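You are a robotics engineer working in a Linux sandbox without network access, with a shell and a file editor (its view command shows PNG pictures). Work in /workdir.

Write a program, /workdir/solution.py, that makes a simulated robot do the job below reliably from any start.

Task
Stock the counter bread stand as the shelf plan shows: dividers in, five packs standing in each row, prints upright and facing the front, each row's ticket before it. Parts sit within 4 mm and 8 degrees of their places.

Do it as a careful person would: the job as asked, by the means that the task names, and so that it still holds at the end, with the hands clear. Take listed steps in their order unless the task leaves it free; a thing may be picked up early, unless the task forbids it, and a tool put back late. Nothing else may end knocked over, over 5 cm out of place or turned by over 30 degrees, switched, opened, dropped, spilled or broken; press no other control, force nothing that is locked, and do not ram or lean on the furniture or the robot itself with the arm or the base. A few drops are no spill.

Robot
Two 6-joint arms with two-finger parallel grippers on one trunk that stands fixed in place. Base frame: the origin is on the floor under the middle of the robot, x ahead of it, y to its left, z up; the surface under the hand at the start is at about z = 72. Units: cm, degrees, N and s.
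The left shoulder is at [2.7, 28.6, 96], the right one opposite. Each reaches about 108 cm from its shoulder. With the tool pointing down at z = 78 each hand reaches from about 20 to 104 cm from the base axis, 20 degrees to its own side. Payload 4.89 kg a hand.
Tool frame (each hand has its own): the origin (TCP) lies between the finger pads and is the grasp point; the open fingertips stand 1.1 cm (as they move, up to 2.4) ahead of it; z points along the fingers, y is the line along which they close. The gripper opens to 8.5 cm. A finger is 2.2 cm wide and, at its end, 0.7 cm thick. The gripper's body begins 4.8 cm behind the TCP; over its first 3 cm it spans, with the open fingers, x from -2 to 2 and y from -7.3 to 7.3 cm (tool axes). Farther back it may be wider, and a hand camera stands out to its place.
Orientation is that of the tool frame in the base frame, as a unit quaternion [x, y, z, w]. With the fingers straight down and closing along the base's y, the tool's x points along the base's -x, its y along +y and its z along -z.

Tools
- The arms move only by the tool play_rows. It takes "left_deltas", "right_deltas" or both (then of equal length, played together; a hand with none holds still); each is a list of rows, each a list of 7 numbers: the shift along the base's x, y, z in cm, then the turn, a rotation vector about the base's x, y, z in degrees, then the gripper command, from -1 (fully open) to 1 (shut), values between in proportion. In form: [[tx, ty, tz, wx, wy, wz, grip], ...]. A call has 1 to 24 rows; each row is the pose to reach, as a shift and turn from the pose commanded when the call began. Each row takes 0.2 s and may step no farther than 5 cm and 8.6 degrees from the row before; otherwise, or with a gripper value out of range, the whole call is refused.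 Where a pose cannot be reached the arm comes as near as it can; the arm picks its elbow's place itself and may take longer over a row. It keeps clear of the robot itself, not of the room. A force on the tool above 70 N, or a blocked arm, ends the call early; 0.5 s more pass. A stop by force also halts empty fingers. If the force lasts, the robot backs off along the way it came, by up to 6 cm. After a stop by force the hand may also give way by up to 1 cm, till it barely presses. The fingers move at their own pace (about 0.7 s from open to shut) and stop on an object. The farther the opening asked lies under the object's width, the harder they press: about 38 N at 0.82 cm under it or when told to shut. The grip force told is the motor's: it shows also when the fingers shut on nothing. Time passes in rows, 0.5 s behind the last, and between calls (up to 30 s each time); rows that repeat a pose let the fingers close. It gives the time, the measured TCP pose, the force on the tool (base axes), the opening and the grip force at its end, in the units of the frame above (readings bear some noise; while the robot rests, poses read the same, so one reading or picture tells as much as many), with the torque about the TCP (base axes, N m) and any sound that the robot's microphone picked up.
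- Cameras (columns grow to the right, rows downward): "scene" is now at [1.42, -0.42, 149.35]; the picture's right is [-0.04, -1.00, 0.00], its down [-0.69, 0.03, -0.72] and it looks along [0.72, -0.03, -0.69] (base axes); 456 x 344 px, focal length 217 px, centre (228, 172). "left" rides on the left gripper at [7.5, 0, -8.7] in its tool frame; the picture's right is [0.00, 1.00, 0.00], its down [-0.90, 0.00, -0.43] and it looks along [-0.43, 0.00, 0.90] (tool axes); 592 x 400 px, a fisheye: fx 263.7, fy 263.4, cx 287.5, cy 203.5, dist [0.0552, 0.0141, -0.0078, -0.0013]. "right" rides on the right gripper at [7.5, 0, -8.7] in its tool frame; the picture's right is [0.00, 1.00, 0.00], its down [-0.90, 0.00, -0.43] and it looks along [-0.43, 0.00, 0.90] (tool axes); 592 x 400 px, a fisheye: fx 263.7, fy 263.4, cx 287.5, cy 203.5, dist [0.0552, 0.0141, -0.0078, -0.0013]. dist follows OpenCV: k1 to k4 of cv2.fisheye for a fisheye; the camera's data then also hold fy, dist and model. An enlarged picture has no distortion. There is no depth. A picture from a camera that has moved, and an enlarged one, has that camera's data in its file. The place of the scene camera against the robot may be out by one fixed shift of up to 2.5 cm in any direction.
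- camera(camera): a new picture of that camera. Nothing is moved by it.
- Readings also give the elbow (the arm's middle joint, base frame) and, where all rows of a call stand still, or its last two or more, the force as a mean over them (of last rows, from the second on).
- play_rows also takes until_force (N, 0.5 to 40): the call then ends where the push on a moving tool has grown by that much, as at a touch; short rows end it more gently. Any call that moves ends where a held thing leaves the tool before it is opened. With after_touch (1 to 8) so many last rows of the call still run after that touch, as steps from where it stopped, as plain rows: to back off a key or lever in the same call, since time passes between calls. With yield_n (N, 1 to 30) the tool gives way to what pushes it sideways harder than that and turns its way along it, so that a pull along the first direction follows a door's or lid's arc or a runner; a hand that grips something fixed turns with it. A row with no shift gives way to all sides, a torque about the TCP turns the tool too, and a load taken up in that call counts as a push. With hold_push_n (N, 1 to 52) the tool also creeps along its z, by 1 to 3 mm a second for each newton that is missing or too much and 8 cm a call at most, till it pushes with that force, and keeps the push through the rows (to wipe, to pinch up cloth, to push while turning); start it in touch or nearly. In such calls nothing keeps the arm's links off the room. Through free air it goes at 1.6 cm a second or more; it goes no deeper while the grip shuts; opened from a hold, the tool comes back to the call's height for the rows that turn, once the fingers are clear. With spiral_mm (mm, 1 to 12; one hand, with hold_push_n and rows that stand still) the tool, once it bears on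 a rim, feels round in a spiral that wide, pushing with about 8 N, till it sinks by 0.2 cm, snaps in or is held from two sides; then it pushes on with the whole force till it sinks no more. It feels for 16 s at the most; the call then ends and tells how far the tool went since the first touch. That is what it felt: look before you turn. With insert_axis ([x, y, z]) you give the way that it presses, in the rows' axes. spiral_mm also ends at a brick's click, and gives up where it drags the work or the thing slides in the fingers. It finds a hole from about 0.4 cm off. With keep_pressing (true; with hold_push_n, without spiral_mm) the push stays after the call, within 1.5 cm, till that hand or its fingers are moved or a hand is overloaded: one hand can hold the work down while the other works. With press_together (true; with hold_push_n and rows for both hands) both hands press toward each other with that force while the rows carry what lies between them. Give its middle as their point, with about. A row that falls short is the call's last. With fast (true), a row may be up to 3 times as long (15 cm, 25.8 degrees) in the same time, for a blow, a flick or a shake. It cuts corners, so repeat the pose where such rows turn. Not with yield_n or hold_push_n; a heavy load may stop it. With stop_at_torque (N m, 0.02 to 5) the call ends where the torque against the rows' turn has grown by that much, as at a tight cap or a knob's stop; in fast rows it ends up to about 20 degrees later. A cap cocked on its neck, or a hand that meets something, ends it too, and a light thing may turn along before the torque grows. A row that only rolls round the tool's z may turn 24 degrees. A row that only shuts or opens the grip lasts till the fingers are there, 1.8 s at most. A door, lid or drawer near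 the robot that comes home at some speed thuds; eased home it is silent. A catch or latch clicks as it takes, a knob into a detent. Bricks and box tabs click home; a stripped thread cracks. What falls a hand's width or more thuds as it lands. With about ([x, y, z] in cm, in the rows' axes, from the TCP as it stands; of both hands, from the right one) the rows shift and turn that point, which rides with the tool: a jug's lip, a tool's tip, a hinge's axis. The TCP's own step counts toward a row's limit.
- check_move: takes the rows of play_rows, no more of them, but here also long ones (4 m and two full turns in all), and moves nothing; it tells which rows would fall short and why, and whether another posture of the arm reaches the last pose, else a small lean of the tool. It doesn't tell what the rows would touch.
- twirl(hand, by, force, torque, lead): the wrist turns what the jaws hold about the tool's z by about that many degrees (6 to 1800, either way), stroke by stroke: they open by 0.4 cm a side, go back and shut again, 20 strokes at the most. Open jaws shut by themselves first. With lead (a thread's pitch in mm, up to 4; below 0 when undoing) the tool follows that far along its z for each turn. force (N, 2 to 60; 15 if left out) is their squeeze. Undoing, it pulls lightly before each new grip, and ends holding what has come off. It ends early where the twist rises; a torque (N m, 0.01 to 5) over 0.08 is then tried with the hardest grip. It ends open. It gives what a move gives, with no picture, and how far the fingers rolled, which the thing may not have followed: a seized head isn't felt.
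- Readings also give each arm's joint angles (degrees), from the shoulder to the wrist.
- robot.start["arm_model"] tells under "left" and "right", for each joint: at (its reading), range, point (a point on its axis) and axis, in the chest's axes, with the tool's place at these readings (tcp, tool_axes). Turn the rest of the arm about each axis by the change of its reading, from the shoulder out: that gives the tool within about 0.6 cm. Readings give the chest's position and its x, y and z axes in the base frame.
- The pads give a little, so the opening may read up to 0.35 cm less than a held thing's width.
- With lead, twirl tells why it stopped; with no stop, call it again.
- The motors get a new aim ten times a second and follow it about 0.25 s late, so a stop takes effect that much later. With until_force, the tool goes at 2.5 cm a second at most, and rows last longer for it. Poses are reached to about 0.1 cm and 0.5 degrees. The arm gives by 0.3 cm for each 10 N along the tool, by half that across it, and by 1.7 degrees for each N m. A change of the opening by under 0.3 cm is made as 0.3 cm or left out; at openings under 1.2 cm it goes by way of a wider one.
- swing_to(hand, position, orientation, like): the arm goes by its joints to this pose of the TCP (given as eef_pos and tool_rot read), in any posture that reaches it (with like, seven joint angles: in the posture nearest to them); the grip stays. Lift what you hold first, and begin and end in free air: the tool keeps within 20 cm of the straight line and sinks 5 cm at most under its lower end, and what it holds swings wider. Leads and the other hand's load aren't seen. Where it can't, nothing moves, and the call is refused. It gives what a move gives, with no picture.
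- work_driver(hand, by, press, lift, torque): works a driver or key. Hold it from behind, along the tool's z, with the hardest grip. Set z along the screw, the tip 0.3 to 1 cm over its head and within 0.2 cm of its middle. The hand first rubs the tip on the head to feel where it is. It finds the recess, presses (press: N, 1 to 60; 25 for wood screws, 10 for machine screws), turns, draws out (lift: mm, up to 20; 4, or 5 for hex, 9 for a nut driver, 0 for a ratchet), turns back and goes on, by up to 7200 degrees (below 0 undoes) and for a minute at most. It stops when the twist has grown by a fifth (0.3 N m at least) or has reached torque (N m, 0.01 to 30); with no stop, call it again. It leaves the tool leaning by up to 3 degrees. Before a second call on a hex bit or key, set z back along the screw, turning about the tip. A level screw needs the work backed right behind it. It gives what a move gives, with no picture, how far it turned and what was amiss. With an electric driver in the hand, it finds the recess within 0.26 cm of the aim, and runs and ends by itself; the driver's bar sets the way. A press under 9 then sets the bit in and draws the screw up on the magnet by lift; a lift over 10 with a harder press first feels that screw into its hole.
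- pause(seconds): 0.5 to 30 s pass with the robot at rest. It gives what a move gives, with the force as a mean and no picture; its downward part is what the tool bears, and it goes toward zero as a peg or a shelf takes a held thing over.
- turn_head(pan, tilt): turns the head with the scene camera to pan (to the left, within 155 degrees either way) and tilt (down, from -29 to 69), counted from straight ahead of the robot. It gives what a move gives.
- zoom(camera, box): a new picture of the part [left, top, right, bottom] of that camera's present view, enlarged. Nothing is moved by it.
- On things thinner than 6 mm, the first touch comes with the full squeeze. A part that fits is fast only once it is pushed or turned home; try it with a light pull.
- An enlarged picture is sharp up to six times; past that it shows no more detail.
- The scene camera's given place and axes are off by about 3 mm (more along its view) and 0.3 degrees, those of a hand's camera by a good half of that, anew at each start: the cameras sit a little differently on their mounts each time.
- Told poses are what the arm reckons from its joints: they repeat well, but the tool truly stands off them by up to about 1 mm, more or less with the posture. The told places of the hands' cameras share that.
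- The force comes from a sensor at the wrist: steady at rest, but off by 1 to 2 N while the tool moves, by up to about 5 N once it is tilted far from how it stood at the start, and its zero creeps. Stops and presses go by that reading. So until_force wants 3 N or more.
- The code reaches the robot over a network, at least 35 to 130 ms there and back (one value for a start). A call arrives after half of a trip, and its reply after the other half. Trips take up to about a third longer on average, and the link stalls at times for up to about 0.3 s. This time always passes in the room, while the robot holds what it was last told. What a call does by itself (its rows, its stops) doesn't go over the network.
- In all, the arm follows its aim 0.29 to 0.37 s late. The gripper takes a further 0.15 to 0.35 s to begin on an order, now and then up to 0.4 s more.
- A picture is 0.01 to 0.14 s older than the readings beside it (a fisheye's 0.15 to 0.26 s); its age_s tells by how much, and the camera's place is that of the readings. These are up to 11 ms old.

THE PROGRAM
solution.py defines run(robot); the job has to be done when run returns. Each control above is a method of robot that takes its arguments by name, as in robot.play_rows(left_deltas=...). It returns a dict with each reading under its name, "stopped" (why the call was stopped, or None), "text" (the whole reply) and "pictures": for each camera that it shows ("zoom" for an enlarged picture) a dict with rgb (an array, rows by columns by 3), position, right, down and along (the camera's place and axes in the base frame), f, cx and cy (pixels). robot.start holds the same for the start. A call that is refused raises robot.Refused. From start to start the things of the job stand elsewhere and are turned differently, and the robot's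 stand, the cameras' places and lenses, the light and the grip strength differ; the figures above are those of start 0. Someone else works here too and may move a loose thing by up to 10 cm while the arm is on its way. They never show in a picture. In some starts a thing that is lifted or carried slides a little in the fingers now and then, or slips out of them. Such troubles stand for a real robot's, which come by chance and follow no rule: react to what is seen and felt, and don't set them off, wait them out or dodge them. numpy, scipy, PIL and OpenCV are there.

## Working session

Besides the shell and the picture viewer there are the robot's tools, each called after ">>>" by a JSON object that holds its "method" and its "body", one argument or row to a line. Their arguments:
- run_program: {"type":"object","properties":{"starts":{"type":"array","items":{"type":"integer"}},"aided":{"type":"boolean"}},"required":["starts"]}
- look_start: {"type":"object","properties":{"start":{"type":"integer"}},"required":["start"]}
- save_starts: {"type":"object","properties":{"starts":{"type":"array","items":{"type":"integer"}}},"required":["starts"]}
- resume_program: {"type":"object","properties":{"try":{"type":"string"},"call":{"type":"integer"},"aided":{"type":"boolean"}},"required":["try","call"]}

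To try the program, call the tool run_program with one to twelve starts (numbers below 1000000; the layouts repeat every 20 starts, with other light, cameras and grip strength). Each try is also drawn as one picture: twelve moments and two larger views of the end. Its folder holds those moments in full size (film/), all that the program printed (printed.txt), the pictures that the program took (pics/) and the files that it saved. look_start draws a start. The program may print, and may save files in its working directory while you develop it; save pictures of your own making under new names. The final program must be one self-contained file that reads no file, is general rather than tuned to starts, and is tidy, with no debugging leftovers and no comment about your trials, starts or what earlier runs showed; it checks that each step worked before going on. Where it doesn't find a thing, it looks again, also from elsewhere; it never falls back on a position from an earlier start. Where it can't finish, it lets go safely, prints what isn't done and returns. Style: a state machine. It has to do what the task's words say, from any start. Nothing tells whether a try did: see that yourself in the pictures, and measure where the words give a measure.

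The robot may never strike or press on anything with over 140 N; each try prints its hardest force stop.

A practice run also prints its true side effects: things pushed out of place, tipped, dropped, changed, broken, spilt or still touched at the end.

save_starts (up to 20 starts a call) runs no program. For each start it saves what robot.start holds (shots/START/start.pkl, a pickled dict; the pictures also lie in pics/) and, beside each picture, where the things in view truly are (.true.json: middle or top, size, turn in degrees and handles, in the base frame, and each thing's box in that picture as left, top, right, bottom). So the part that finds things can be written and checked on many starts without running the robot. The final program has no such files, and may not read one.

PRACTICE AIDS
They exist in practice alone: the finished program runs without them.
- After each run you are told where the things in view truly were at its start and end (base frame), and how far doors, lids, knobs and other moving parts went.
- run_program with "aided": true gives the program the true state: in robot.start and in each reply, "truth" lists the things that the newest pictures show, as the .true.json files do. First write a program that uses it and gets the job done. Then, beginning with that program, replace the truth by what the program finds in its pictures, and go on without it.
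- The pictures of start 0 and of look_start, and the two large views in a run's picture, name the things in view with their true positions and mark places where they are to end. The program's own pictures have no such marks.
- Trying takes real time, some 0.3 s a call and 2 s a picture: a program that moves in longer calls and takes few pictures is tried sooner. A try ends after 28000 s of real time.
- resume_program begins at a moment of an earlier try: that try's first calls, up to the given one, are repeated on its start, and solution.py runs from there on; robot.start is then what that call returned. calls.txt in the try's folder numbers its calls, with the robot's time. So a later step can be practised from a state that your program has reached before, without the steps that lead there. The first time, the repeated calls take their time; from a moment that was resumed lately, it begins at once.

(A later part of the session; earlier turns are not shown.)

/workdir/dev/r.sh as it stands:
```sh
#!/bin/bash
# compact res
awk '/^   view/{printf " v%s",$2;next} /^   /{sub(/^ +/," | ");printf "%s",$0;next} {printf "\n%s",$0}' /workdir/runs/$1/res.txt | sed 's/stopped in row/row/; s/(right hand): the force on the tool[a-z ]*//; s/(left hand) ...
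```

```bash
cd /workdir/dev && cat src/g_job.py; cat z_log.py
```

```text
# ---------------------------------------------------------------- what is known of the counter

# seat: the part's pose in the stand's axes.
Task = collections.namedtuple("Task", "part seat")
Leg = collections.namedtuple("Leg", "cost hand grip seat")

COUNTER = np.array([(x, y, TABLE_Z + z) for x, z in ((48, 0), (118, 28)) for y in (-72, 66)])
SWEEP = [np.array([x, y * way, TABLE_Z + 3]) for x, way in ((65, 1), (90, -1)) for y in (-50, -25, 0, 25, 50)]


class GiveUp(Exception):
    pass


class Counter:
    """The stand with the parts that are in it, and the shelf plan behind it."""

    def __init__(self):
        self.stand = self.plan = self.order = None
        self.placed = []

    def stand_sightings(self, view):
        guesses = headed_all_ways(view.spots("slate", TABLE_Z + 3, 25), shift(z=-3), 15)
        fits = search([STAND], view, guesses, 15, [3, 3, 1.5, 0, 0, 8])
        return [shift(z=TABLE_Z - pose[2, 3]) @ pose for pose in distinct(fits, 0.55, 10)]

    def read_plan(self, view):
        """Finds the card, and reads the rows' colours off it from left to right."""
        label = shift(z=-4.3) @ PLAN_LEAN @ shift(y=-PLAN_COLUMNS[1])
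        guesses = [shift(*spot) @ turn(z=angle) @ label
                   for spot in view.spots("yellow", TABLE_Z + 4.4, 8) for angle in range(-45, 46, 15)]
        for card in distinct(search(PLAN, view, guesses, 6, [3, 3, 0.3, 0, 0, 10]), 0.65, 0)[:1]:
            stripes = [apply(card, [(0, y + 1.1, z) for z in range(9, 24)]) for y in PLAN_COLUMNS]
            order = [max(COLOURS, key=lambda colour: view.painted(colour, stripe)) for stripe in stripes]
            if len(set(order)) == 3:
                self.plan, self.order = card, order
        return self.plan is not None

    def plan_boxes(self):
        return [] if self.plan is None else [(self.plan, *PLAN_BOX)]

    def part_boxes(self, margin=0.0, but=None):
        return [task.part.box(self.stand @ task.seat, margin) for task in self.placed if task is not but]

    def stand_boxes(self):
        return [(self.stand, *box) for box in STAND_BOXES]

    def obstacles(self):
        low_things = (np.eye(4), (0, -200, 0), (200, 200, TABLE_Z + 3.5))
        return [low_things, *self.plan_boxes(), *self.stand_boxes(), *self.part_boxes()]

    def over(self, part, seat, offset):
        """A part's pose this far, in the stand's axes, off where it is set down in a seat."""
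        seat = part.as_set_down(seat)
        place = shift(*seat[:3, 3])
        return self.stand @ place @ offset @ inverse(place) @ seat

    def way_in(self, part, seat):
        """The poses that a hand has to allow for when it brings a part into a seat."""
        offsets = [shift(z=1.5) @ part.entry, *(offset for offset, _ in part.way_down)]
        leant = [offset @ turn(y=-part.play_in_hand[4]) for offset in offsets]
        return [self.over(part, seat, offset) for offset in (np.eye(4), *offsets, *leant)]

    def fit_stand(self, view, guess, spread, screens=()):
        """Fits the stand's outline together with the slots, or the dividers in them."""
        dividers = [task for task in self.placed if isinstance(task.part, Divider)]
        shapes = [STAND, *(Shape("white edge", [apply(seat, part.shapes[0].faces[0])]) for part, seat in dividers)]
        hidden = [*screens, *((guess, *box) for box in SIDE_BOXES * (len(dividers) == 2)),
                  *(task.part.box(guess @ task.seat, (0.3, 0, 0)) for task in self.placed[2:])]
        return fit(shapes + [SLOTS] * (len(dividers) < 2), [view], guess, spread, hidden)

    def tasks(self):
        """The job in the plan's order. The middle row comes last, so that packs can change hands in it."""
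        divider, packs = Divider(), [Pack(colour) for colour in self.order]
        return ([Task(divider, shift(1.9, y, 4.9)) for y in SLOT_Y]
                + [Task(packs[row], shift(8.78 - 3.65 * place, ROW_Y[row], 5.7) @ turn(y=15))
                   for row in (0, 2, 1) for place in range(5)]
                + [Task(Ticket(colour), shift(-12.25, y, 3.0)) for colour, y in zip(self.order, ROW_Y)])

    def stops(self, part):
        """Free seats where a part can be left for another hand or grip."""
        def count(y):
            return sum(isinstance(task.part, type(part)) and abs(task.seat[1, 3] - y) < 3 for task in self.placed)

        if isinstance(part, Pack):
            return [shift(-6.5, y, 5.7) for y in ROW_Y if count(y) < 4]
        if isinstance(part, Ticket):
            return [shift(-12.25, y, 3.0) @ turn(z=yaw) for y in ROW_Y if not count(y) for yaw in (0, 180)]
        return []


def first_leg(counter, hands, task, source):
    """The first leg of the easiest way to bring a part to its seat, or None."""
    part, obstacles = task.part, counter.obstacles()

    def holds(poses):
        costs = {}
        for hand, (index, grip) in itertools.product(hands, enumerate(part.grips)):
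            tools = [pose @ grip.pose for pose in poses]
            spare = min(hand.arm.spare(tool) for tool in [shift(z=TRAVEL_Z - tools[0][2, 3]) @ tools[0], *tools])
            corners = np.concatenate([apply(tool, gripper_corners(grip.width + part.let_go)) for tool in tools])
            if spare > 0.4 and not any_inside(corners, obstacles):
                across = abs(tools[0][1, 3] - hand.arm.base[1])
                costs[hand, index] = grip.cost / 2 + 0.5 * max(0.0, 2 - spare) + across / 100
        return costs

    def easiest(start, seat, end):
        legs = [Leg(start[key] + end[key], key[0], part.grips[key[1]], seat) for key in start if key in end]
        return min(legs, key=lambda leg: leg.cost, default=Leg(np.inf, None, None, seat))

    seats = [task.seat, task.seat @ turn(z=180)] if isinstance(part, Divider) else [task.seat]
    start, ends = holds([part.as_gripped(source)]), [holds(counter.way_in(part, seat)) for seat in seats]
    ways = [easiest(start, seat, end) for seat, end in zip(seats, ends)]
    for stop in counter.stops(part):
        if min(way.cost for way in ways) > 4 and apart(counter.stand @ stop, source)[0] > 3:
            between = holds(counter.way_in(part, stop))
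            leg = easiest(start, stop, between)
            ways.append(leg._replace(cost=leg.cost + 3 + easiest(between, task.seat, ends[0]).cost))
    return min((way for way in ways if way.cost < np.inf), key=lambda way: way.cost, default=None)


# ---------------------------------------------------------------- the state machine

class Job:
    """Each state is a method that does one step, checks it and returns the next state."""

    VISITS = 12

    def __init__(self, robot):
        self.link = Link(robot)
        self.hands = [Hand(self.link, side) for side in ("left", "right")]
        self.cameras = {hand: HandCamera(hand) for hand in self.hands}
        self.scene = SceneCamera(self.link)
        self.counter = Counter()
        self.visits = collections.Counter()
        self.todo, self.undone = [], []
        self.overview, self.loose, self.last_seen = None, {}, []
        self.hand, self.leg, self.held, self.taken_at = self.hands[0], None, None, None
        self.probe, self.standing = np.eye(4), None

    def run(self):
        state = self.prepare
        while state:
            self.visits[state] += 1
            try:
                if self.visits[state] > self.VISITS:
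                    raise GiveUp(f"the step '{state.__name__}' does not succeed")
                state = state()
            except (GiveUp, self.link.robot.Refused) as reason:
                print(f"Trouble: {reason}.")
                state = None if state in (self.give_up, self.inspect) else self.give_up
        undone = [task.part.name for task in self.undone + self.todo] if self.counter.order else ["the whole job"]
        print(f"Not done: {', '.join(undone)}." if undone else "The stand is stocked.")

    # -- helpers

    @property
    def task(self):
        return self.todo[0]

    @property
    def part(self):
        return self.task.part

    def use(self, hand):
        """Only one hand works over the counter at a time."""
        if hand is not self.hand:
            self.hand.park()
            self.hand = hand
        return hand

    def look(self, box=None):
        return self.cameras[self.hand].look(box)

    def views_of(self, spots, distance, glance=13, yaw=0):
        """One view after the other of the spots, each from the free hand on its side."""
        free = [hand for hand in self.hands if self.held is None or hand is not self.leg.hand]
        for index, spot in enumerate(spots):
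            if any(np.linalg.norm(spot - other) < 5 for other in spots[:index]):
                continue
            for hand in sorted(free, key=lambda hand: abs(hand.arm.base[1] - spot[1]) - 20 * (hand is self.hand)):
                pose = hand.viewpoint(spot, distance, glance, yaw)
                if pose is not None and not self.use(hand).travel(pose, FULL_OPENING):
                    yield self.look()
                    break

    def look_over_counter(self):
        self.hand.park()
        self.overview = self.scene.look(COUNTER, self.counter.plan_boxes())
        return self.overview

    def loose_parts(self, view, expected=None):
        """The poses of the parts of the present kind that the view shows, apart from those in their seats."""
        view.screens += self.counter.part_boxes(0.2)
        return [pose for pose in self.part.sightings(view, expected)
                if not any_inside(pose[:3, 3], self.counter.part_boxes(0.3) + self.counter.plan_boxes())]

    def holding(self):
        grip = self.leg.grip
        return max(self.hand.asked, 0.15) < self.hand.opening < grip.width + 0.5 and self.hand.squeeze > 0.7

    def measure_stand(self, view, screens=()):
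        """Brings the stand's pose up to date; False if the view doesn't show it near its last place."""
        found = self.counter.fit_stand(view, self.counter.stand, [0.3, 0.3, 0.04, 0, 0, 0.6], screens)
        note("stand", found.share, found.pose)
        if found.share > 0.6:
            self.counter.stand = shift(z=TABLE_Z - found.pose[2, 3]) @ found.pose
        return found.share > 0.6

    def measure_part(self, place):
        """The pose of the part near a place in the stand, or None."""
        part, counter, view = self.part, self.counter, self.look()
        self.measure_stand(view, [part.box(counter.stand @ place, (1, 0, 0))])
        found = fit(part.shapes, [view], counter.stand @ place, part.play_in_seat, counter.stand_boxes())
        note("part", part.name, found.share, found.pose)
        return found.pose if found.share > 0.3 else None

    def tool_for(self, offset):
        """The tool's pose that has the held part this far off its seat, in the stand's axes."""
        return self.counter.over(self.part, self.leg.seat, self.probe @ offset) @ inverse(self.held)

    def lookout(self):
        """Beside the seat and over everything, with the camera between the slots or straight over a divider."""
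        stand, over = self.counter.stand, self.tool_for(shift(z=14.4 - self.leg.seat[2, 3]))
        camera = inverse(stand) @ over @ CAMERA_ON_TOOL
        for y in [0] if isinstance(self.part, Divider) else sorted(SLOT_Y, key=lambda y: abs(y - camera[1, 3])):
            pose = shift(*((y - camera[1, 3]) * stand[:3, 1])) @ over
            if abs(y + 25 * camera[1, 2]) < 18 and self.hand.arm.spare(pose) > 0.5 and self.hand.passes(pose):
                return pose
        return over

    def height_over(self, offset):
        return (self.hand.pose - self.tool_for(offset))[2, 3]

    # -- states

    def prepare(self):
        for hand in self.hands:
            self.cameras[hand].calibrate()
            hand.park()
        return self.survey

    def survey(self):
        """Finds the stand with the scene camera, or else with a hand's, and measures it from close by."""
        counter, overview = self.counter, self.look_over_counter()
        views = itertools.chain([overview], self.views_of(SWEEP[:5], 45))
        for rough in itertools.chain.from_iterable(map(counter.stand_sightings, views)):
            for view in self.views_of([rough[:3, 3]], 36):
                counter.stand = fit([STAND], [view], slide(STAND, view, rough, 14).pose, [2, 2, 0.1, 0, 0, 3],
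                                    reaches=(24, 12, 6, 3)).pose
                if self.measure_stand(view):
                    self.scene.calibrate(overview, counter.stand)
                    return self.choose if counter.order else self.read_plan
        raise GiveUp("the stand is not to be found")

    def read_plan(self):
        counter = self.counter
        views = itertools.chain([self.overview], self.views_of([spot + (10, 0, 8) for spot in SWEEP[5:]], 45, 60))
        if not any(map(counter.read_plan, views)):
            raise GiveUp("the shelf plan is not to be found")
        for hand in self.hands:
            hand.tall_things = counter.plan_boxes()
        self.todo = counter.tasks()
        return self.true_up

    def true_up(self):
        for hand in sorted(self.hands, key=lambda hand: hand is not self.hand):
            self.cameras[self.use(hand)].true_up(self.counter.stand)
        return self.choose

    def choose(self):
        if not self.todo:
            return self.inspect
        if self.held is not None:
            return self.carry
        return self.approach if self.loose.get(self.part) else self.find

    def find(self):
        """Has a hand look where the part was last, where the scene camera gives a clue, and at last all over."""
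        again = self.visits[self.find] > 1
        if again:
            self.look_over_counter()
        self.overview.screens = self.counter.plan_boxes() + self.counter.part_boxes(0.5)
        spots = self.last_seen + self.part.clues(self.overview) + SWEEP * again
        for view in self.views_of(spots, 27, self.part.glance):
            self.loose[self.part] = self.loose_parts(view)
            if self.loose[self.part]:
                return self.approach
        if again:
            raise GiveUp(f"a {self.part.name} is not to be found")
        return self.find

    def approach(self):
        """Hovers over the part and looks again, till it is right under the fingers."""
        source = self.loose[self.part][0]
        self.leg = first_leg(self.counter, self.hands, self.task, source)
        if not self.leg:
            raise GiveUp(f"no hand can bring the {self.part.name} to its place")
        note("leg", self.leg.hand.side, untwist(self.leg.grip.pose @ inverse(FINGERS_DOWN))[3:], self.leg.seat[:3, 3])
        hover = shift(z=8) @ self.part.as_gripped(source) @ self.leg.grip.pose
        if self.use(self.leg.hand).travel(hover, self.leg.grip.ajar):
            return self.approach
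        view = self.look()
        if any_inside(source[:3, 3], [(self.counter.stand, (-14, -19, 0), (13, 19, 12))]):
            found = fit(self.part.shapes, [view], source, self.part.play_in_seat)
            seen = [found.pose] + self.loose[self.part][1:] if found.share > 0.4 else []
        else:
            seen = self.loose_parts(view, source)
        self.loose[self.part], self.last_seen = seen, [source[:3, 3]]
        if not seen:
            return self.find
        note("part", self.part.name, 1, seen[0])
        return self.grasp if near(levelled(seen[0]), levelled(source), 1.5, 6) else self.approach

    def grasp(self):
        hand, grip = self.hand, self.leg.grip
        tool = self.part.as_gripped(self.loose[self.part][0]) @ grip.pose
        hand.go(shift(z=4.5) @ tool, 1.5)
        if not hand.go(tool, 0.5, until_force=6):
            hand.close(grip)
            if self.holding():
                self.held, self.taken_at = inverse(grip.pose), tool
                self.loose[self.part].pop(0)
                return self.carry
            hand.grip(grip.ajar)
        hand.go(shift(z=8) @ tool, 2)
        return self.approach

    def carry(self):
        hand = self.use(self.leg.hand)
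        hand.go(shift(z=3) @ hand.pose, 1)
        stopped = self.holding() and hand.travel(self.lookout())
        if not self.holding():
            return self.lost
        return self.carry if stopped else self.align

    def align(self):
        """Measures the stand, and the part in the fingers, in one picture."""
        view, tool = self.look(WIDEST if isinstance(self.part, Divider) else WIDE), self.hand.pose
        if not self.measure_stand(view, [self.part.box(tool @ self.held, 0.4)]):
            return self.survey
        found = self.part.fit_in_hand(view, tool @ self.held)
        note("part", self.part.name, found.share, found.pose)
        if found.share > 0.3:
            self.held = inverse(tool) @ found.pose
        return self.enter

    def enter(self):
        """Brings the part to just over its seat."""
        hand, part = self.hand, self.part
        self.probe = shift(*part.probes[self.visits[self.back_out] % len(part.probes)])
        entry = self.tool_for(part.entry)
        if hand.follow([(shift(z=max(self.height_over(part.entry), 0)) @ entry, 2), (entry, 1.5)]):
            return self.back_out
        return self.perch if isinstance(part, Divider) else self.insert

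    def perch(self):
        """Stands a divider in its slots with its nose on the front wall, and grips it anew in case it has slid."""
        hand, perch = self.hand, self.part.perch
        touched = hand.follow([(self.tool_for(shift(z=up) @ perch), step) for up, step in ((1, 0.4), (-0.5, 0.15))],
                              until_force=5)
        note("sag", self.height_over(perch), hand.force)
        if not touched or self.height_over(perch) > 3.5:
            return self.back_out
        hand.grip(self.leg.grip.ajar)
        hand.go(self.tool_for(perch), 0.4, until_force=5)
        hand.close(self.leg.grip)
        return self.feel_wall

    def feel_wall(self):
        """Lifts the divider a little and backs it up to the stand's back wall."""
        hand, back = self.hand, self.counter.stand[:3, 0]
        if hand.go(self.tool_for(nose_down(4, -0.7, 4.3)), 0.7):
            return self.back_out
        hand.follow([(self.tool_for(nose_down(4, x, 4.3)), step) for x, step in ((-0.4, 0.1), (0.7, 0.055))],
                    until_force=3)
        felt = (hand.pose - self.tool_for(nose_down(4, 0, 4.3)))[:3, 3] @ back
        note("wall", felt, hand.force)
        self.probe = shift(x=felt - 0.06) @ self.probe
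        return self.insert if self.holding() else self.lost

    def insert(self):
        part = self.part
        self.hand.follow([(self.tool_for(pose), step) for pose, step in part.way_down], until_force=part.push)
        note("in", (self.hand.pose - self.tool_for(np.eye(4)))[:3, 3], self.hand.force)
        return self.release if self.holding() and self.height_over(np.eye(4)) < 0.6 else self.back_out

    def back_out(self):
        """The part has caught on something: it is lifted, and brought up again."""
        if not self.holding():
            return self.lost
        self.hand.go(shift(z=max(1 - self.height_over(self.part.entry), 0)) @ self.hand.pose, 1)
        return self.carry

    def release(self):
        hand, part = self.hand, self.part
        upright, self.held = self.tool_for(np.eye(4)), None
        hand.grip(self.leg.grip.width + part.let_go)
        hand.follow([(shift(z=lift) @ upright, step) for lift, step in ((1.7, 0.35), (3.8, 0.7), (9, 2))])
        return self.verify

    def verify(self):
        """Looks at the part that was set down; one that stands badly, or only for a while, is taken up again."""
        part, place = self.part, self.part.as_set_down(self.leg.seat)
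        self.standing = self.measure_part(place)
        if self.standing is None:
            return self.lost
        if apart(self.leg.seat, self.task.seat)[0] > 0.1 or not near(self.standing, self.counter.stand @ place, 0.55, 8):
            self.loose[part].insert(0, self.standing)
            return self.approach
        return self.lean if isinstance(part, Pack) else self.tick_off

    def lean(self):
        """Tips the pack back against the one behind it with the outside of the shut fingers."""
        hand, grip = self.hand, self.leg.grip
        foot = shift(*self.standing[:3, 3]) @ turn(z=heading(self.counter.stand))

        def at(x, z):
            return foot @ shift(x, 0, z) @ grip.pose

        hand.follow([(at(-3.2, 6), 1), (at(-3.2, 3.5), 1)], 0.0)
        hand.follow([(at(-3.2, 1.5), 0.5), (at(0.3 * self.visits[self.lean] - 1.75, 1.5), 0.25)], until_force=4)
        hand.follow([(at(-1.8, 2), 0.5), (at(0, 9), 2)])
        hand.grip(grip.ajar)
        leaning = self.measure_part(self.task.seat)
        if leaning is None:
            return self.lost
        return self.lean if leaning[:3, 2] @ foot[:3, 0] < 0.12 and self.visits[self.lean] < 3 else self.tick_off

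    def tick_off(self):
        self.counter.placed.append(self.todo.pop(0))
        self.visits.clear()
        self.last_seen = []
        return self.choose

    def lost(self):
        """The part has left the fingers, or its place: it is looked for afresh."""
        self.held, self.loose[self.part] = None, []
        self.last_seen = [np.append(self.hand.pose[:2, 3], TABLE_Z + 3)]
        return self.find

    def give_up(self):
        """Puts back what is held, and goes on without this kind of part if the rest can do without it."""
        if self.held is not None:
            hand = self.use(self.leg.hand)
            hand.travel(shift(z=8) @ self.taken_at)
            hand.go(self.taken_at, 0.4, until_force=4)
            hand.grip(self.leg.grip.ajar)
            self.held = None
        dropped = [task for task in self.todo if task.part is self.part or isinstance(self.part, Divider)]
        self.undone += dropped
        self.todo = self.todo[len(dropped):]
        self.visits.clear()
        self.last_seen = []
        return self.choose

    def inspect(self):
        for view in self.views_of([apply(self.counter.stand, (-3, y, 5)) for y in SLOT_Y], 27, 25, heading(self.counter.stand)):
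            self.measure_stand(view)
        self.hand.park()


def run(robot):
    Job(robot).run()


# ======== DEV LOGGER
import pickle,time,traceback
_EV=[];_OUT=[None];_J=[None];_TR=[None]
np.set_printoptions(suppress=True,precision=2,linewidth=200)
_N={'divider':'divider','green pack':'soft roll pack','blue pack':'milk roll pack','pink pack':'bean roll pack','green ticket':'soft roll ticket','blue ticket':'milk roll ticket','pink ticket':'bean roll ticket'}
def _truth(name):
    o=[]
    for t in _TR[0] or []:
        if name in t['name']:
            P=shift(*t['centre'])@turn(z=t['yaw']+90)
            if 'stand' in t['name']: P[2,3]=72
            o.append((P,t))
    return o
def _w(*a):
    if _OUT[0] is None: _OUT[0]=open('res.txt','w')
    print(*[round(float(x),2) if isinstance(x,(float,np.floating)) else x for x in a],file=_OUT[0],flush=True)
def note(tag,*a):
    _EV.append(('note',tag,a))
    if tag=='stand':
        T=_truth('stand');P=a[1];_w('   stand',a[0],untwist(inverse(T[0][0])@P)[[0,1,2,5]] if T else (P[:3,3],round(heading(P),1)))
    elif tag=='part':
        P=a[2];T=sorted(_truth(_N[a[0]]),key=lambda t:apart(t[0],P)[0]);S=_J[0].counter.stand;r=untwist(inverse(levelled(P))@P)[3:5]
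        e=''
        if T and apart(T[0][0],P)[0]<3: e='err %s dyaw %.1f truetilt %s'%(levelled(P)[:3,:3].T@(P-T[0][0])[:3,3],(heading(P)-heading(T[0][0])+90)%180-90,T[0][1]['tilt'])
        _w('   part',a[0],float(a[1]),'at',(inverse(S)@P)[:3,3],'roll,lean',r.round(1),'yaw %.1f'%heading(inverse(S)@P),e)
    elif tag in('in','sag'): _w('  ',tag,*a,_near())
    else: _w('  ',tag,*a)
def _near():
    J=_J[0];T=sorted(_truth(_N[J.part.name]),key=lambda t:apart(t[0],J.hand.pose)[0]);S=_truth('stand')
    if not T or not S: return ''
    S=shift(*S[0][0][:3,3])@turn(z=heading(J.counter.stand));P,t=T[0]
    return 'TRUE %s y%d t%d h%s'%((inverse(S)@P)[:3,3],heading(inverse(S)@P),t['tilt'],t['foot_top_z'])
class _Proxy:
    def __init__(s,r): s.r=r;s.start=r.start;s.Refused=r.Refused;s.n=0;_TR[0]=r.start.get('truth')
    def __getattr__(s,name):
        def f(**k):
            r=getattr(s.r,name)(**k);s.n+=1
            if r.get('truth'): _TR[0]=r['truth']
            _EV.append(('call',s.n,name,{a:b for a,b in r.items() if a not in('pictures','text')},[a for a in k]))
            if r.get('stopped'): _w('   STOP call',s.n,r['stopped'][:60],*[(r[h+'_eef_pos'],r[h+'_wrist_force']) for h in('left','right') if h+'_deltas' in k],_near() if 'left the tool' in r['stopped'] else '')
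            if 'thud' in r['text']: _w('   THUD call',s.n)
            return r
        return f
_vi=View.__init__
def _view(s,picture,white,correction,screens=()):
    _vi(s,picture,white,correction,screens)
    if not np.isscalar(white):
        _EV.append(('view',dict(picture,rgb=cv2.imencode('.jpg',picture['rgb'][:,:,::-1],[1,96,cv2.IMWRITE_JPEG_SAMPLING_FACTOR,cv2.IMWRITE_JPEG_SAMPLING_FACTOR_444])[1]),white,correction,list(screens),_TR[0],_J[0].hand.pose,_J[0].counter.stand,_J[0].state))
        _w('   view',sum(e[0]=='view' for e in _EV)-1)
def run(robot):
    View.__init__=_view
    p=_Proxy(robot);job=_J[0]=Job(p);t0=time.time();job.state=''
    import inspect
    src=inspect.getsource(Job) if False else None
    names=[n for n in vars(Job) if not n.startswith('_')];names=names[names.index('prepare'):]
    def wrap(n,f):
        def g(*a):
            job.state=n
            _w(n,job.part.name if job.todo else '',len(job.counter.placed),'call',p.n,'t',job.link.readings.get('time_s'),*a);_EV.append(('state',n));return f(*a)
        g.__name__=n;return g
    for n in names: setattr(job,n,wrap(n,getattr(job,n)))
    try: job.run()
    except Exception: _w(traceback.format_exc());print('CRASH')
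    finally:
        try:
            if job.counter.stand is not None:
                v=job.scene.look(apply(job.counter.stand,[(x,y,z) for x in(-15,14) for y in(-20,20) for z in(0,10)]))
                cv2.imwrite('end.png',np.clip(v.colour[:,:,::-1]*200,0,255).astype(np.uint8))
                if _TR[0]:
                    S=_truth('stand')[0][0]
                    for n in _N.values(): _w('END',n,*['(%.1f %.1f %.1f y%d t%d)'%(*(inverse(S)@P)[:3,3],heading(inverse(S)@P),t['tilt']) for P,t in _truth(n)])
        except Exception: _w(traceback.format_exc())
        _w('real',time.time()-t0);pickle.dump(_EV,open('log.pkl','wb'))
```

```bash
cd /workdir/dev && cat c.py s.py q.py v.py; sed -n 1,80p h.py; ./r.sh 025_start21 | grep -n " 13 " | cut -c1-330 | head -20
```

```text
exec(open('/workdir/dev/h.py').read())
R=Run(sys.argv[1]);name=sys.argv[2];side=sys.argv[3]
for n in range(int(sys.argv[4]),int(sys.argv[5])+1):
    c=R.calls.get(n)
    if not c or 'truth' not in c or side+'_eef_pos' not in c: continue
    st=truth(c,'stand')
    if not st: print(n,'no stand');continue
    S=st[0]
    print(n,c['time_s'],apply(inverse(S),c[side+'_eef_pos']),'F',c[side+'_wrist_force'],'T',c[side+'_ft_torque'],'o',c[side+'_opening'],c[side+'_grasp_force'],*[(apply(inverse(S),t['centre']).round(1).tolist(),t['yaw'],t['tilt'],t['foot_top_z']) for t in c['truth'] if name in t['name'] and np.linalg.norm(np.array(t['centre'])-c[side+'_eef_pos'])<float(os.environ.get('D',20))],(c['stopped'] or '')[:int(os.environ.get('S',20))])
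# event summary
import re,sys,glob
import numpy as np
for d in sorted(glob.glob(f'/workdir/runs/{sys.argv[1]}_start*')):
    o=[];st=None;L=[];cnt={}
    for l in open(d+'/res.txt'):
        if l.startswith('END'): 
            L+=[90-int(x) for x in re.findall(r't(\d+)\)',l) if 'pack' in l];continue
        if l[0]!=' ':
            w=l.split();st=w[0];cnt[st]=cnt.get(st,0)+1
            if 'call' in w: k=w[w.index('call')-1]
            if st in('back_out','lost','give_up','Traceback'): o.append(f'{st}@{k}')
            continue
        m=re.match(r' +part (\w+ ?\w*) (\S+) at \[(.*?)\] roll,lean \[(.*?)\]',l)
        if m and st=='align':
            z=float(m[3].split()[2])
            if z<14.0 or float(m[2])<.4: o.append(f'slide@{k}:{14.4-z:.1f}/{m[2]}')
        if l.split()[0]=='sag' and float(l.split()[1])>.7: o.append(f'sag@{k}:'+l.split()[1])
        if 'THUD' in l: o.append(f'THUD@{k}')
        if 'STOP' in l and st not in('perch','feel_wall','insert') and not(st=='grasp' and 'left the' in l): o.append(f'stop:{st}@{k}')
    print(d[14:],'find',cnt.get('find'),'appr',cnt.get('approach'),'grasp',cnt.get('grasp'),'lean',min(L,default=0),max(L,default=0),'|',*o[:int(sys.argv[2]) if len(sys.argv)>2 else 14])
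# end errors per start (aided runs)
import re,sys,glob
import numpy as np
for d in sorted(glob.glob(f'/workdir/runs/{sys.argv[1]}_start*')):
    o=[]
    for l in open(d+'/res.txt'):
        if l.startswith('END') and 'pack' in l:
            y0={'soft':12.6,'milk':0,'bean':-12.6}[l.split()[1]]
            P=sorted([tuple(map(float,m)) for m in re.findall(r'\((\S+) (\S+) (\S+) y(\S+) t(\S+)\)',l)],reverse=True)
            P=[p for p in P if abs(p[0])<11 and abs(p[1]-y0)<3]
            o.append(' '.join('%+.0f/%+.0f/%+.0f/%d'%(10*(p[0]-8.68+3.63*k),10*(p[1]-y0),p[3],90-p[4]) for k,p in enumerate(P)))
    print(d[23:].ljust(3),' | '.join(o))
exec(open('/workdir/dev/h.py').read())
R=Run(sys.argv[1]);sc=float(sys.argv[2]);ims=[]
for i in map(int,sys.argv[3:]):
    v=R.view(i);it=[]
    for tag,a in R.notes(i):
        if tag=='stand': it.append((STAND,a[1]))
        if tag=='part':
            n=a[0].split();P=Divider() if n[0]=='divider' else {'pack':Pack,'ticket':Ticket}[n[1]](n[0]);it+=[(s,a[2]) for s in P.shapes]
    im=overlay(v,it if not os.environ.get('RAW') else [],sc);cv2.putText(im,f'{i} {v.state}',(5,20),0,.6,(255,0,255),2);ims.append(im)
mont(ims,min(len(ims),int(os.environ.get('C',3))))
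# dev harness
import pickle,glob,time,sys,os
for _f in sorted(glob.glob('/workdir/dev/src/*.py')): exec(compile(open(_f).read(),_f,'exec'))
note=lambda *a:None
np.set_printoptions(suppress=True,linewidth=220,precision=2)
ST=(1,3,4,8,10,11)
def wp(picture):
    pixels = cv2.GaussianBlur(picture["rgb"], (0, 0), 2).reshape(-1, 3)
    low, high = np.percentile(pixels.min(1), [75, 95])
    return np.median(pixels[(pixels.min(1) >= low) & (pixels.min(1) <= high)], axis=0)
def load(s): return pickle.load(open(f'/workdir/runs/009_start{s}/log.pkl','rb'))
def truth(p,name):
    o=[]
    for t in p['truth']:
        if name in t['name']:
            P=shift(*t['centre'])@turn(z=t['yaw']+90)
            if 'stand' in t['name']: P[2,3]=72
            if 'pack' in t['name']: P=P@turn(y=90-t['tilt'])
            o.append(P)
    return o
def overlay(view,items,scale=1,screens=(),reach=3):
    im=np.clip(view.colour*200,0,255).astype(np.uint8)[:,:,::-1].copy()
    im=cv2.resize(im,None,fx=scale,fy=scale,interpolation=cv2.INTER_CUBIC)
    Q=lambda q:tuple(np.round(16*((q+.5)*scale-.5)).astype(int).tolist())
    for shape,pose in items:
        a,b=shape.contour(apply(inverse(pose),view.eye))
        for u,v in zip(view.project(apply(pose,a)),view.project(apply(pose,b))): cv2.line(im,Q(u),Q(v),(0,0,255),1,cv2.LINE_AA,4)
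        for e in Outline(shape,pose,view,reach,screens).edges: cv2.circle(im,Q(e),14,(0,255,255),-1,cv2.LINE_AA,4)
    return im
def mont(ims,cols,out='/tmp/m.png'):
    h=max(i.shape[0] for i in ims);w=max(i.shape[1] for i in ims);rows=(len(ims)+cols-1)//cols
    M=np.zeros((rows*h,cols*w,3),np.uint8)
    for k,i in enumerate(ims):
        if i.ndim==2: i=np.dstack([np.clip(i*255,0,255).astype(np.uint8)]*3)
        M[k//cols*h:k//cols*h+i.shape[0],k%cols*w:k%cols*w+i.shape[1]]=i
    cv2.imwrite(out,M)
def err(P,T): return untwist(inverse(levelled(T))@P@inverse(T)@levelled(T))
def old(run):
    L=pickle.load(open(f'/workdir/runs/{run}/log.pkl','rb'))
    for p in L:
        if 'tcp' in p:
            T=shift(*p['tcp']);T[:3,:3]=Rotation.from_quat(p['q']).as_matrix();p['tool']=T
    return L
def resid(v,items,k=10,screens=(),reach=5):
    im=overlay(v,[])
    for sh,P in items:
        o=Outline(sh,P,v,reach,screens)
        for e,n,r in zip(o.edges,o.normals,o.misses(P)): cv2.line(im,tuple(e.round().astype(int).tolist()),tuple((e-k*r*n).round().astype(int).tolist()),(0,0,255) if r<0 else (0,255,0))
    return im
PADSCR=[(turn(z=a),(-3,4.85,-2.3),(3,9,0.85)) for a in (0,180)]
def padcal(L,idx,side):
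    w=wp(L[idx[1]]);comp=dict(L[idx[0]]);comp['rgb']=np.max([L[i]['rgb'] for i in idx],0)
    v=View(comp,w,np.eye(4));m=twist(np.mean([untwist(inverse(L[i]['hands'][side][0])@View(L[i],w,np.eye(4)).pose) for i in idx],0));v.pose=m
    v.screens=[(turn(z=a),(-3,4.85,-5),(3,9,0.85)) for a in (0,180)]+[(np.eye(4),(-1.3,-9,-2.7),(0,9,-2.3))]
    f=fit([OPEN_PADS],[v],np.eye(4),[.2,.2,.2,.2,.2,.2],reaches=(16,8,5,3))
    return w,inverse(m)@inverse(f.pose)@m
def calviews(s):
    L=load(s);C={'left':padcal(L,(6,7,8),'left'),'right':padcal(L,(12,13,14),'right'),'scene':(wp(L[4]),np.eye(4))}
    for p in L: p['view']=View(p,*C[p['cam']],gripper_boxes(*p['hands'][p['cam']]) if p['cam']!='scene' else ())
    return L
def modelfit(build,x0,sig,obs,rounds=4,reaches=(8,5,3)):
    """obs: (view, guess, spread, screens)"""
    x=np.array(x0,float);n=len(x)
    for rd in range(rounds):
        sh=build(x);D=[build(x+0.01*e) for e in np.eye(n)]
        A=np.diag(1/np.array(sig)**2);b=(x-x0)/np.array(sig)**2;out=[];rms=[]
        for v,G,sp,scr in obs:
            f=fit(sh,[v],G,sp,scr,reaches);out.append(f);J=[];R=[];piv=levelled(G);rest=inverse(piv)@G;off=untwist(inverse(piv)@f.pose@inverse(rest))
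            for k,s in enumerate(sh):
                o=Outline(s,f.pose,v,4,scr)
                if not len(o.points): continue
                d=s.ends-s.starts;t=np.clip(((o.points[:,None]-s.starts)*d).sum(2)/((d*d).sum(1)+1e-12),0,1)
                e=np.linalg.norm(s.starts+t[...,None]*d-o.points[:,None],axis=2).argmin(1);t=t[np.arange(len(e)),e][:,None]
                r=o.misses(f.pose);cols=[(o.misses(piv@twist(off+0.01*a)@rest)-r)/.01 for a in np.eye(6)]
                for dd in D:
                    o.points=dd[k].starts[e]*(1-t)+dd[k].ends[e]*t;cols.append((o.misses(f.pose)-r)/.01)
                J.append(np.column_stack(cols));R.append(r)
            if not J: continue
            J=np.vstack(J);R=np.concatenate(R);W=J.T/(1+R**2)/4;H=W@J;g=W@R;sp=np.maximum(sp,1e-3)
            H[:6,:6]+=np.diag(sp**-2.);g[:6]+=off/sp**2;K=H[6:,:6]@np.linalg.inv(H[:6,:6])
165:choose blue pack 13 call 323 t 728.2
166:find blue pack 13 call 323 t 728.2 v67
167:approach blue pack 13 call 326 t 736.9 | leg left [-13.34 -13.34 -89.28] [5.13 0. 5.7 ] v68 | part blue pack 1.0 at [-14.13 42.24 3.76] roll,lean [-0.1 15.7] yaw 12.5 err [0. 0.04 0.06] dyaw -0.7 truetilt 75
168:grasp blue pack 13 call 328 t 742.7
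169:carry blue pack 13 call 333 t 753.6 | STOP call 334 row 6 (left hand): the held thing left the tool; ([68.97, 40.07, 80.96], [-0.6, -0.3, 0.6]) TRUE [-14.84 42.35 4.8 ] y11 t96 h[72.1, 81.4]
170:lost blue pack 13 call 334 t 755.6
171:find blue pack 13 call 334 t 755.6 v69 v70
172:approach blue pack 13 call 346 t 764.8 | leg left [-13.34 -13.34 -89.28] [5.13 0. 5.7 ] v71 | part blue pack 1.0 at [-9.19 43.42 3.8 ] roll,lean [-0. 15.] yaw 12.6 err [ 0.05 -0. 0.1 ] dyaw -0.6 truetilt 75
173:grasp blue pack 13 call 348 t 770.2
174:carry blue pack 13 call 351 t 777.1
175:align blue pack 13 call 353 t 783.2 v72 | stand 0.61 [-0. -0.05 0.09 -0.11] | part blue pack 0.49 at [ 4.12 0.14 14.26] roll,lean [-1.1 6. ] yaw -0.0 err [ 0.01 -0.02 -0.04] dyaw -2.2 truetilt 84
176:enter blue pack 13 call 354 t 783.2
177:insert blue pack 13 call 355 t 785.5 | in [-0.64 -0.03 -0.06] [-2. -0.5 3.4] TRUE [3.9 0.01 5.7 ] y2 t97 h[74.1, 81.3]
178:release blue pack 13 call 357 t 792.4
179:verify blue pack 13 call 359 t 797.3 v73 | stand 0.74 [ 0.13 -0.06 0.11 -0.26] | part blue pack 0.71 at [4.12 0.01 5.7 ] roll,lean [-0.1 -1.4] yaw 1.6 err [ 0.04 -0.07 0. ] dyaw -0.7 truetilt 91
180:lean blue pack 13 call 360 t 797.3 v74 | stand 0.71 [-0.02 -0.08 0.09 -0.1 ] | part blue pack 0.78 at [5.06 0.02 5.71] roll,lean [-0.2 13.3] yaw 1.1 err [ 0.03 -0.17 0.01] dyaw -1.0 truetilt 77
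181:tick_off blue pack 13 call 365 t 807.8
```

```bash
cd /workdir/dev && D=9 S=80 python c.py 025_start21 'milk roll pack' left 327 337; for s in 30 33 39; do ./r.sh 025_start$s | grep -B2 -A3 "left the tool" | grep -A3 -B2 "^carry" | cut -c1-260; done
```

```text
327 742.7 [-14.76  42.79  13.87] F [-0.9, -0.3, 0.7] T [0.09, -0.13, 0.07] o 5.32 0.0 
329 745.0 [-14.87  42.92  10.46] F [-1.2, 0.0, 1.1] T [0.07, -0.18, 0.09] o 5.32 0.0 ([-14.1, 42.4, 3.7], -77.0, 75, [72.0, 79.4]) ([-9.1, 43.6, 3.7], -77.0, 75, [72.0, 79.4]) 
330 748.1 [-14.84  43.     5.96] F [-0.8, -0.2, 0.7] T [0.07, -0.13, 0.07] o 5.32 0.1 ([-14.1, 42.4, 3.7], -77.0, 75, [72.0, 79.4]) ([-9.1, 43.6, 3.7], -77.0, 75, [72.0, 79.4]) 
331 750.8 [-14.84  42.94   6.  ] F [-0.8, -0.6, 0.3] T [0.11, -0.12, 0.07] o 3.41 3.3 ([-14.8, 42.2, 3.7], -76.0, 84, [72.2, 79.2]) ([-9.2, 43.6, 3.7], -77.0, 75, [72.0, 79.4]) 
332 752.1 [-14.83  42.94   6.  ] F [-1.0, -0.3, 0.4] T [0.08, -0.15, 0.08] o 3.87 0.1 ([-14.8, 42.2, 3.7], -76.0, 85, [72.3, 79.2]) ([-9.2, 43.6, 3.7], -77.0, 75, [72.0, 79.4]) 
333 753.6 [-14.84  42.94   6.01] F [-0.8, -0.6, 0.7] T [0.11, -0.12, 0.08] o 3.35 5.4 ([-14.7, 42.2, 3.7], -76.0, 86, [72.3, 79.2]) ([-9.2, 43.6, 3.7], -77.0, 75, [72.0, 79.4]) 
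334 755.6 [-14.83  42.97   8.96] F [-0.6, -0.3, 0.6] T [0.11, -0.08, 0.04] o 3.24 0.2 ([-14.7, 42.4, 4.8], -79.0, 96, [72.1, 81.4]) ([-9.2, 43.6, 3.7], -77.0, 75, [72.0, 79.4]) stopped in row 6 (left hand): the held thing left the tool; the commanded pose i
335 759.8 [-45.84  54.91  32.03] F [-0.4, 0.2, 0.2] T [0.01, -0.06, -0.01] o 3.24 0.1 
approach blue pack 13 call 334 t 712.2 | leg left [ 0. 0. -90.] [5.13 0. 5.7 ] v65 | part blue pack 1.0 at [-10.38 42.05 3.69] roll,lean [ 0.1 15.7] yaw 22.7 err [-0.03 -0.02 -0.01] dyaw 0.5 truetilt 74
grasp blue pack 13 call 337 t 720.8
carry blue pack 13 call 340 t 728.3 | STOP call 341 row 2 (left hand): the held thing left the tool; ([64.21, 28.66, 78.7], [0.3, -1.1, 0.2]) TRUE [-11.14 41.75 4.3 ] y24 t86 h[72.8, 79.7] | STOP call 342 stopped in row 4 (left hand): the held thing left the t
lost blue pack 13 call 342 t 730.2
find blue pack 13 call 342 t 730.2 v66
approach blue pack 13 call 344 t 733.9 | leg left [ 0. 0. -90.] [5.13 0. 5.7 ] v67 | part blue pack 1.0 at [-5.66 44.07 3.69] roll,lean [-0.1 13.3] yaw 22.0 err [ 0.07 -0.05 -0.01] dyaw -1.1 truetilt 75
--
approach green ticket 16 call 455 t 946.4 | leg right [ 0. 0. -90.] [-12.25 12.6 3. ] v98 | part green ticket 1.0 at [ 15.35 -43.32 3. ] roll,lean [-0.1 2.6] yaw 3.5 err [-0.13 0.07 0. ] dyaw 0.4 truetilt 0
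grasp green ticket 16 call 457 t 951.6
carry green ticket 16 call 460 t 957.8 | STOP call 462 row 7 (right hand): the held thing left the tool; ([76.5, -49.59, 89.99], [0.0, 0.2, 1.8]) TRUE [ 15.14 -43.53 3. ] y3 t1 h[72.8, 77.2] | THUD call 462
lost green ticket 16 call 462 t 961.4
find green ticket 16 call 462 t 961.4 v99 v100
approach green ticket 16 call 474 t 970.9 | leg right [ 0. 0. -90.] [-12.25 12.6 3. ] v101 | part green ticket 1.0 at [ 15.19 -43.31 3. ] roll,lean [ 0. -0.2] yaw 3.6 err [0.01 0.11 0. ] dyaw 0.5 truetilt 1
approach blue pack 12 call 278 t 614.2 | leg left [ 0. 0. -90.] [8.78 0. 5.7 ] v58 | part blue pack 1.0 at [-10.04 45.63 3.69] roll,lean [-0. 15.6] yaw -7.3 err [-0.03 -0.11 -0.01] dyaw -0.3 truetilt 75
grasp blue pack 12 call 280 t 620.4 | STOP call 283 row 1 (left hand): the held thing left the tool; ([60.37, 46.86, 77.77], [0.7, -1.3, 0.0]) TRUE [-10.66 45.64 3.7 ] y-6 t84 h[72.2, 79.2] | STOP call 285 stopped in row 1 (left hand): the held thing left the 
carry blue pack 12 call 293 t 642.8
align blue pack 12 call 295 t 649.1 v59 | stand 0.76 [-0.13 -0.16 -0.03 0.37] | part blue pack 0.55 at [ 8.11 -1.18 14.16] roll,lean [-0.2 -1.8] yaw -0.3 err [ 0.05 -0.07 -0.04] dyaw -2.0 truetilt 91
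enter blue pack 12 call 296 t 649.1
--
approach blue pack 15 call 345 t 758.4 | leg left [ 0. 0. -90.] [-2.17 0. 5.7 ] v70 | part blue pack 1.0 at [ 5.58 43.76 3.76] roll,lean [ 0. 15.4] yaw -8.1 err [ 0.06 -0.14 0.06] dyaw 0.2 truetilt 74
grasp blue pack 15 call 347 t 762.7
carry blue pack 15 call 350 t 769.4 | STOP call 352 row 6 (left hand): the held thing left the tool; ([75.34, 41.76, 90.05], [0.6, -0.7, 0.2]) TRUE [ 3.95 42.74 3.9 ] y-5 t159 h[72.8, 79.0]
lost blue pack 15 call 352 t 773.1
find blue pack 15 call 352 t 773.1 v71
approach blue pack 15 call 354 t 778.0 | leg left [ 0. 0. -90.] [-2.17 0. 5.7 ] v72 | part blue pack 1.0 at [10.63 43.14 3.68] roll,lean [ 0. 15.8] yaw -8.2 err [ 0.03 -0.08 -0.02] dyaw 0.0 truetilt 74
approach green pack 5 call 136 t 293.6 | leg right [ 0. 0. -90.] [-2.17 12.6 5.7 ] v30 | part green pack 1.0 at [ 5.12 -28.43 3.89] roll,lean [ 0.1 17.1] yaw 1.2 err [-0.1 -0.09 0.19] dyaw 0.3 truetilt 73
grasp green pack 5 call 138 t 297.7
carry green pack 5 call 143 t 306.9 | STOP call 145 row 5 (right hand): the held thing left the tool; ([78.9, -36.62, 89.93], [-0.2, -0.7, 1.2]) TRUE [ 4.11 -28.68 3.7 ] y2 t91 h[72.4, 79.0]
lost green pack 5 call 145 t 310.4
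find green pack 5 call 145 t 310.4 v31
approach green pack 5 call 147 t 314.7 | leg right [ 0. 0. -90.] [-2.17 12.6 5.7 ] v32 | part green pack 1.0 at [ 4.17 -28.71 3.67] roll,lean [-0.4 -2.2] yaw 1.8 err [-0.06 -0.3 -0.03] dyaw -1.0 truetilt 91
--
approach pink pack 9 call 228 t 499.7 | leg left [-13.34 -13.34 -89.28] [ 1.48 -12.6 5.7 ] v49 | part pink pack 1.0 at [ 6.13 30.83 3.9 ] roll,lean [-0.1 16.1] yaw -0.7 
grasp pink pack 9 call 231 t 508.9 | STOP call 234 row 1 (left hand): the held thing left the tool; ([77.94, 22.54, 78.09], [-0.3, 0.0, 0.8]) TRUE [ 8.7 -12.46 5.7 ] y-1 t73 h[74.0, 81.4]
carry pink pack 9 call 236 t 519.0
align pink pack 9 call 238 t 524.6 v50 | stand 0.81 [ 0.02 0.02 -0. -0.23] | part pink pack 0.46 at [ 0.47 -4.37 14.04] roll,lean [0.7 0.5] yaw -0.1 
enter pink pack 9 call 239 t 524.6
--
approach blue pack 12 call 290 t 637.1 | leg left [ -7.07 -7.07 -89.8 ] [8.78 0. 5.7 ] v62 | part blue pack 1.0 at [-4.55 43.05 3.75] roll,lean [ 0.1 15.1] yaw -1.4 err [0.05 0.04 0.05] dyaw -0.0 truetilt 75
grasp blue pack 12 call 292 t 643.2
carry blue pack 12 call 299 t 654.3 | STOP call 300 row 5 (left hand): the held thing left the tool; ([66.85, 34.24, 80.92], [-0.1, 0.0, -0.2]) TRUE [-5.25 42.55 4.9 ] y0 t92 h[72.3, 81.5]
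lost blue pack 12 call 300 t 656.0
find blue pack 12 call 300 t 656.0 v63 v64
approach blue pack 12 call 310 t 665.5 | leg left [ -7.07 -7.07 -89.8 ] [8.78 0. 5.7 ] v65 | part blue pack 1.0 at [ 0.51 43.03 3.79] roll,lean [-0. 16.6] yaw -0.4 err [-0.08 0.14 0.09] dyaw 0.9 truetilt 73
```

```bash
cd /workdir/runs && ls | tr '\n' ' '; echo; for d in 01[4-9]_* 020_* 02[2-5]_*; do [ -f $d/res.txt ] && ../dev/r.sh $d | grep -E "^(carry|enter|insert|align).*left the tool" | sed "s/^/$d /; s/: the held thing left the tool//" | cut -c1-200; done
```

```text
002_start1 003_start7 004_start12 005_start12 006_start12 007_start12 008_start7 009_start1 009_start10 009_start11 009_start3 009_start4 009_start8 010_start12 010_start7 011_start12 011_start7 012_start12 012_start7 013_start1 013_start12 013_start7 013_start8 014_start12 015_start1 015_start12 015_start7 015_start8 016_start7 017_start7 018_start12 019_start8 020_start0 020_start13 020_start14 020_start15 020_start17 020_start2 020_start3 020_start4 020_start5 020_start6 020_start7 020_start9 021_start10 021_start11 021_start13 021_start16 021_start18 021_start19 021_start3 021_start4 022_start15 023_start15 024_start15 025_start20 025_start21 025_start23 025_start24 025_start30 025_start31 025_start33 025_start36 025_start38 025_start39 
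015_start1 carry blue pack 16 call 432 t 995.1 | STOP call 433 row 5 (left hand); ([83.08, 42.74, 80.77], [-0.3, -0.2, 0.3])
020_start0 carry blue pack 13 call 311 t 691.4 | STOP call 312 row 6 (left hand); ([73.81, 40.94, 80.83], [-0.6, 0.0, -0.9]) TRUE [-6.73 46.01 3.7 ] y10 t94 h[72.2, 79.2]
020_start7 carry green pack 6 call 151 t 331.9 | STOP call 153 row 6 (right hand); ([77.07, -33.97, 90.06], [-0.3, -0.3, 0.4]) TRUE [ 10.19 -31.86 4.4 ] y0 t127 h[71.1, 81.6]
025_start21 carry blue pack 13 call 333 t 753.6 | STOP call 334 row 6 (left hand); ([68.97, 40.07, 80.96], [-0.6, -0.3, 0.6]) TRUE [-14.84 42.35 4.8 ] y11 t96 h[72.1, 81.4]
025_start24 carry pink pack 5 call 263 t 566.7 | STOP call 264 row 5 (left hand); ([77.81, 30.18, 80.84], [1.2, -0.7, -0.6]) TRUE [ 8.74 -12.53 5.7 ] y0 t76 h[74.1, 81.4]
025_start24 carry blue pack 12 call 412 t 916.3 | STOP call 414 row 13 (left hand); ([80.73, 12.97, 90.04], [1.0, -0.3, -0.2]) TRUE [-42.54 20.25 3.7 ] y87 t72 h[72.0, 79.4] | THUD call 414
025_start30 carry blue pack 13 call 340 t 728.3 | STOP call 341 row 2 (left hand); ([64.21, 28.66, 78.7], [0.3, -1.1, 0.2]) TRUE [-11.14 41.75 4.3 ] y24 t86 h[72.8, 79.7] | STOP call 342 stopped in ro
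025_start30 carry green ticket 16 call 460 t 957.8 | STOP call 462 row 7 (right hand); ([76.5, -49.59, 89.99], [0.0, 0.2, 1.8]) TRUE [ 15.14 -43.53 3. ] y3 t1 h[72.8, 77.2] | THUD call 462
025_start33 carry blue pack 15 call 350 t 769.4 | STOP call 352 row 6 (left hand); ([75.34, 41.76, 90.05], [0.6, -0.7, 0.2]) TRUE [ 3.95 42.74 3.9 ] y-5 t159 h[72.8, 79.0]
025_start39 carry green pack 5 call 143 t 306.9 | STOP call 145 row 5 (right hand); ([78.9, -36.62, 89.93], [-0.2, -0.7, 1.2]) TRUE [ 4.11 -28.68 3.7 ] y2 t91 h[72.4, 79.0]
025_start39 carry blue pack 12 call 299 t 654.3 | STOP call 300 row 5 (left hand); ([66.85, 34.24, 80.92], [-0.1, 0.0, -0.2]) TRUE [-5.25 42.55 4.9 ] y0 t92 h[72.3, 81.5]
```

```bash
cd /workdir/dev && RAW=1 C=4 python v.py 025_start21 0.8 68 69 70 71 && cp /tmp/m.png /tmp/a.png && RAW=1 C=4 python v.py 025_start39 0.8 62 63 64 65 && python -c "
import cv2,numpy as np
cv2.imwrite('/tmp/m.png',np.vstack([cv2.imread('/tmp/a.png'),cv2.imread('/tmp/m.png')]))"
```

```text
Traceback (most recent call last):
  File "<string>", line 3, in <module>
    cv2.imwrite('/tmp/m.png',np.vstack([cv2.imread('/tmp/a.png'),cv2.imread('/tmp/m.png')]))
                             ~~~~~~~~~^^^^^^^^^^^^^^^^^^^^^^^^^^^^^^^^^^^^^^^^^^^^^^^^^^^^^
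ValueError: all the input array dimensions except for the concatenation axis must match exactly, but along dimension 1, the array at index 0 has size 5836 and the array at index 1 has size 4376
```

View /tmp/m.png

```text
read_image /tmp/m.png failed: ret.returncode=1, ret.stderr=b'convert: the picture is 4376x550 pixels; each side may be at most 4096\n'
```

```bash
cd /workdir/dev && RAW=1 C=4 python v.py 025_start21 0.8 68 70 71 && cp /tmp/m.png /tmp/a.png && RAW=1 C=4 python v.py 025_start39 0.8 62 64 65 && python -c "
import cv2,numpy as np
cv2.imwrite('/tmp/m.png',np.vstack([cv2.imread('/tmp/a.png'),cv2.imread('/tmp/m.png')]))"
```

```text
(no output)
```

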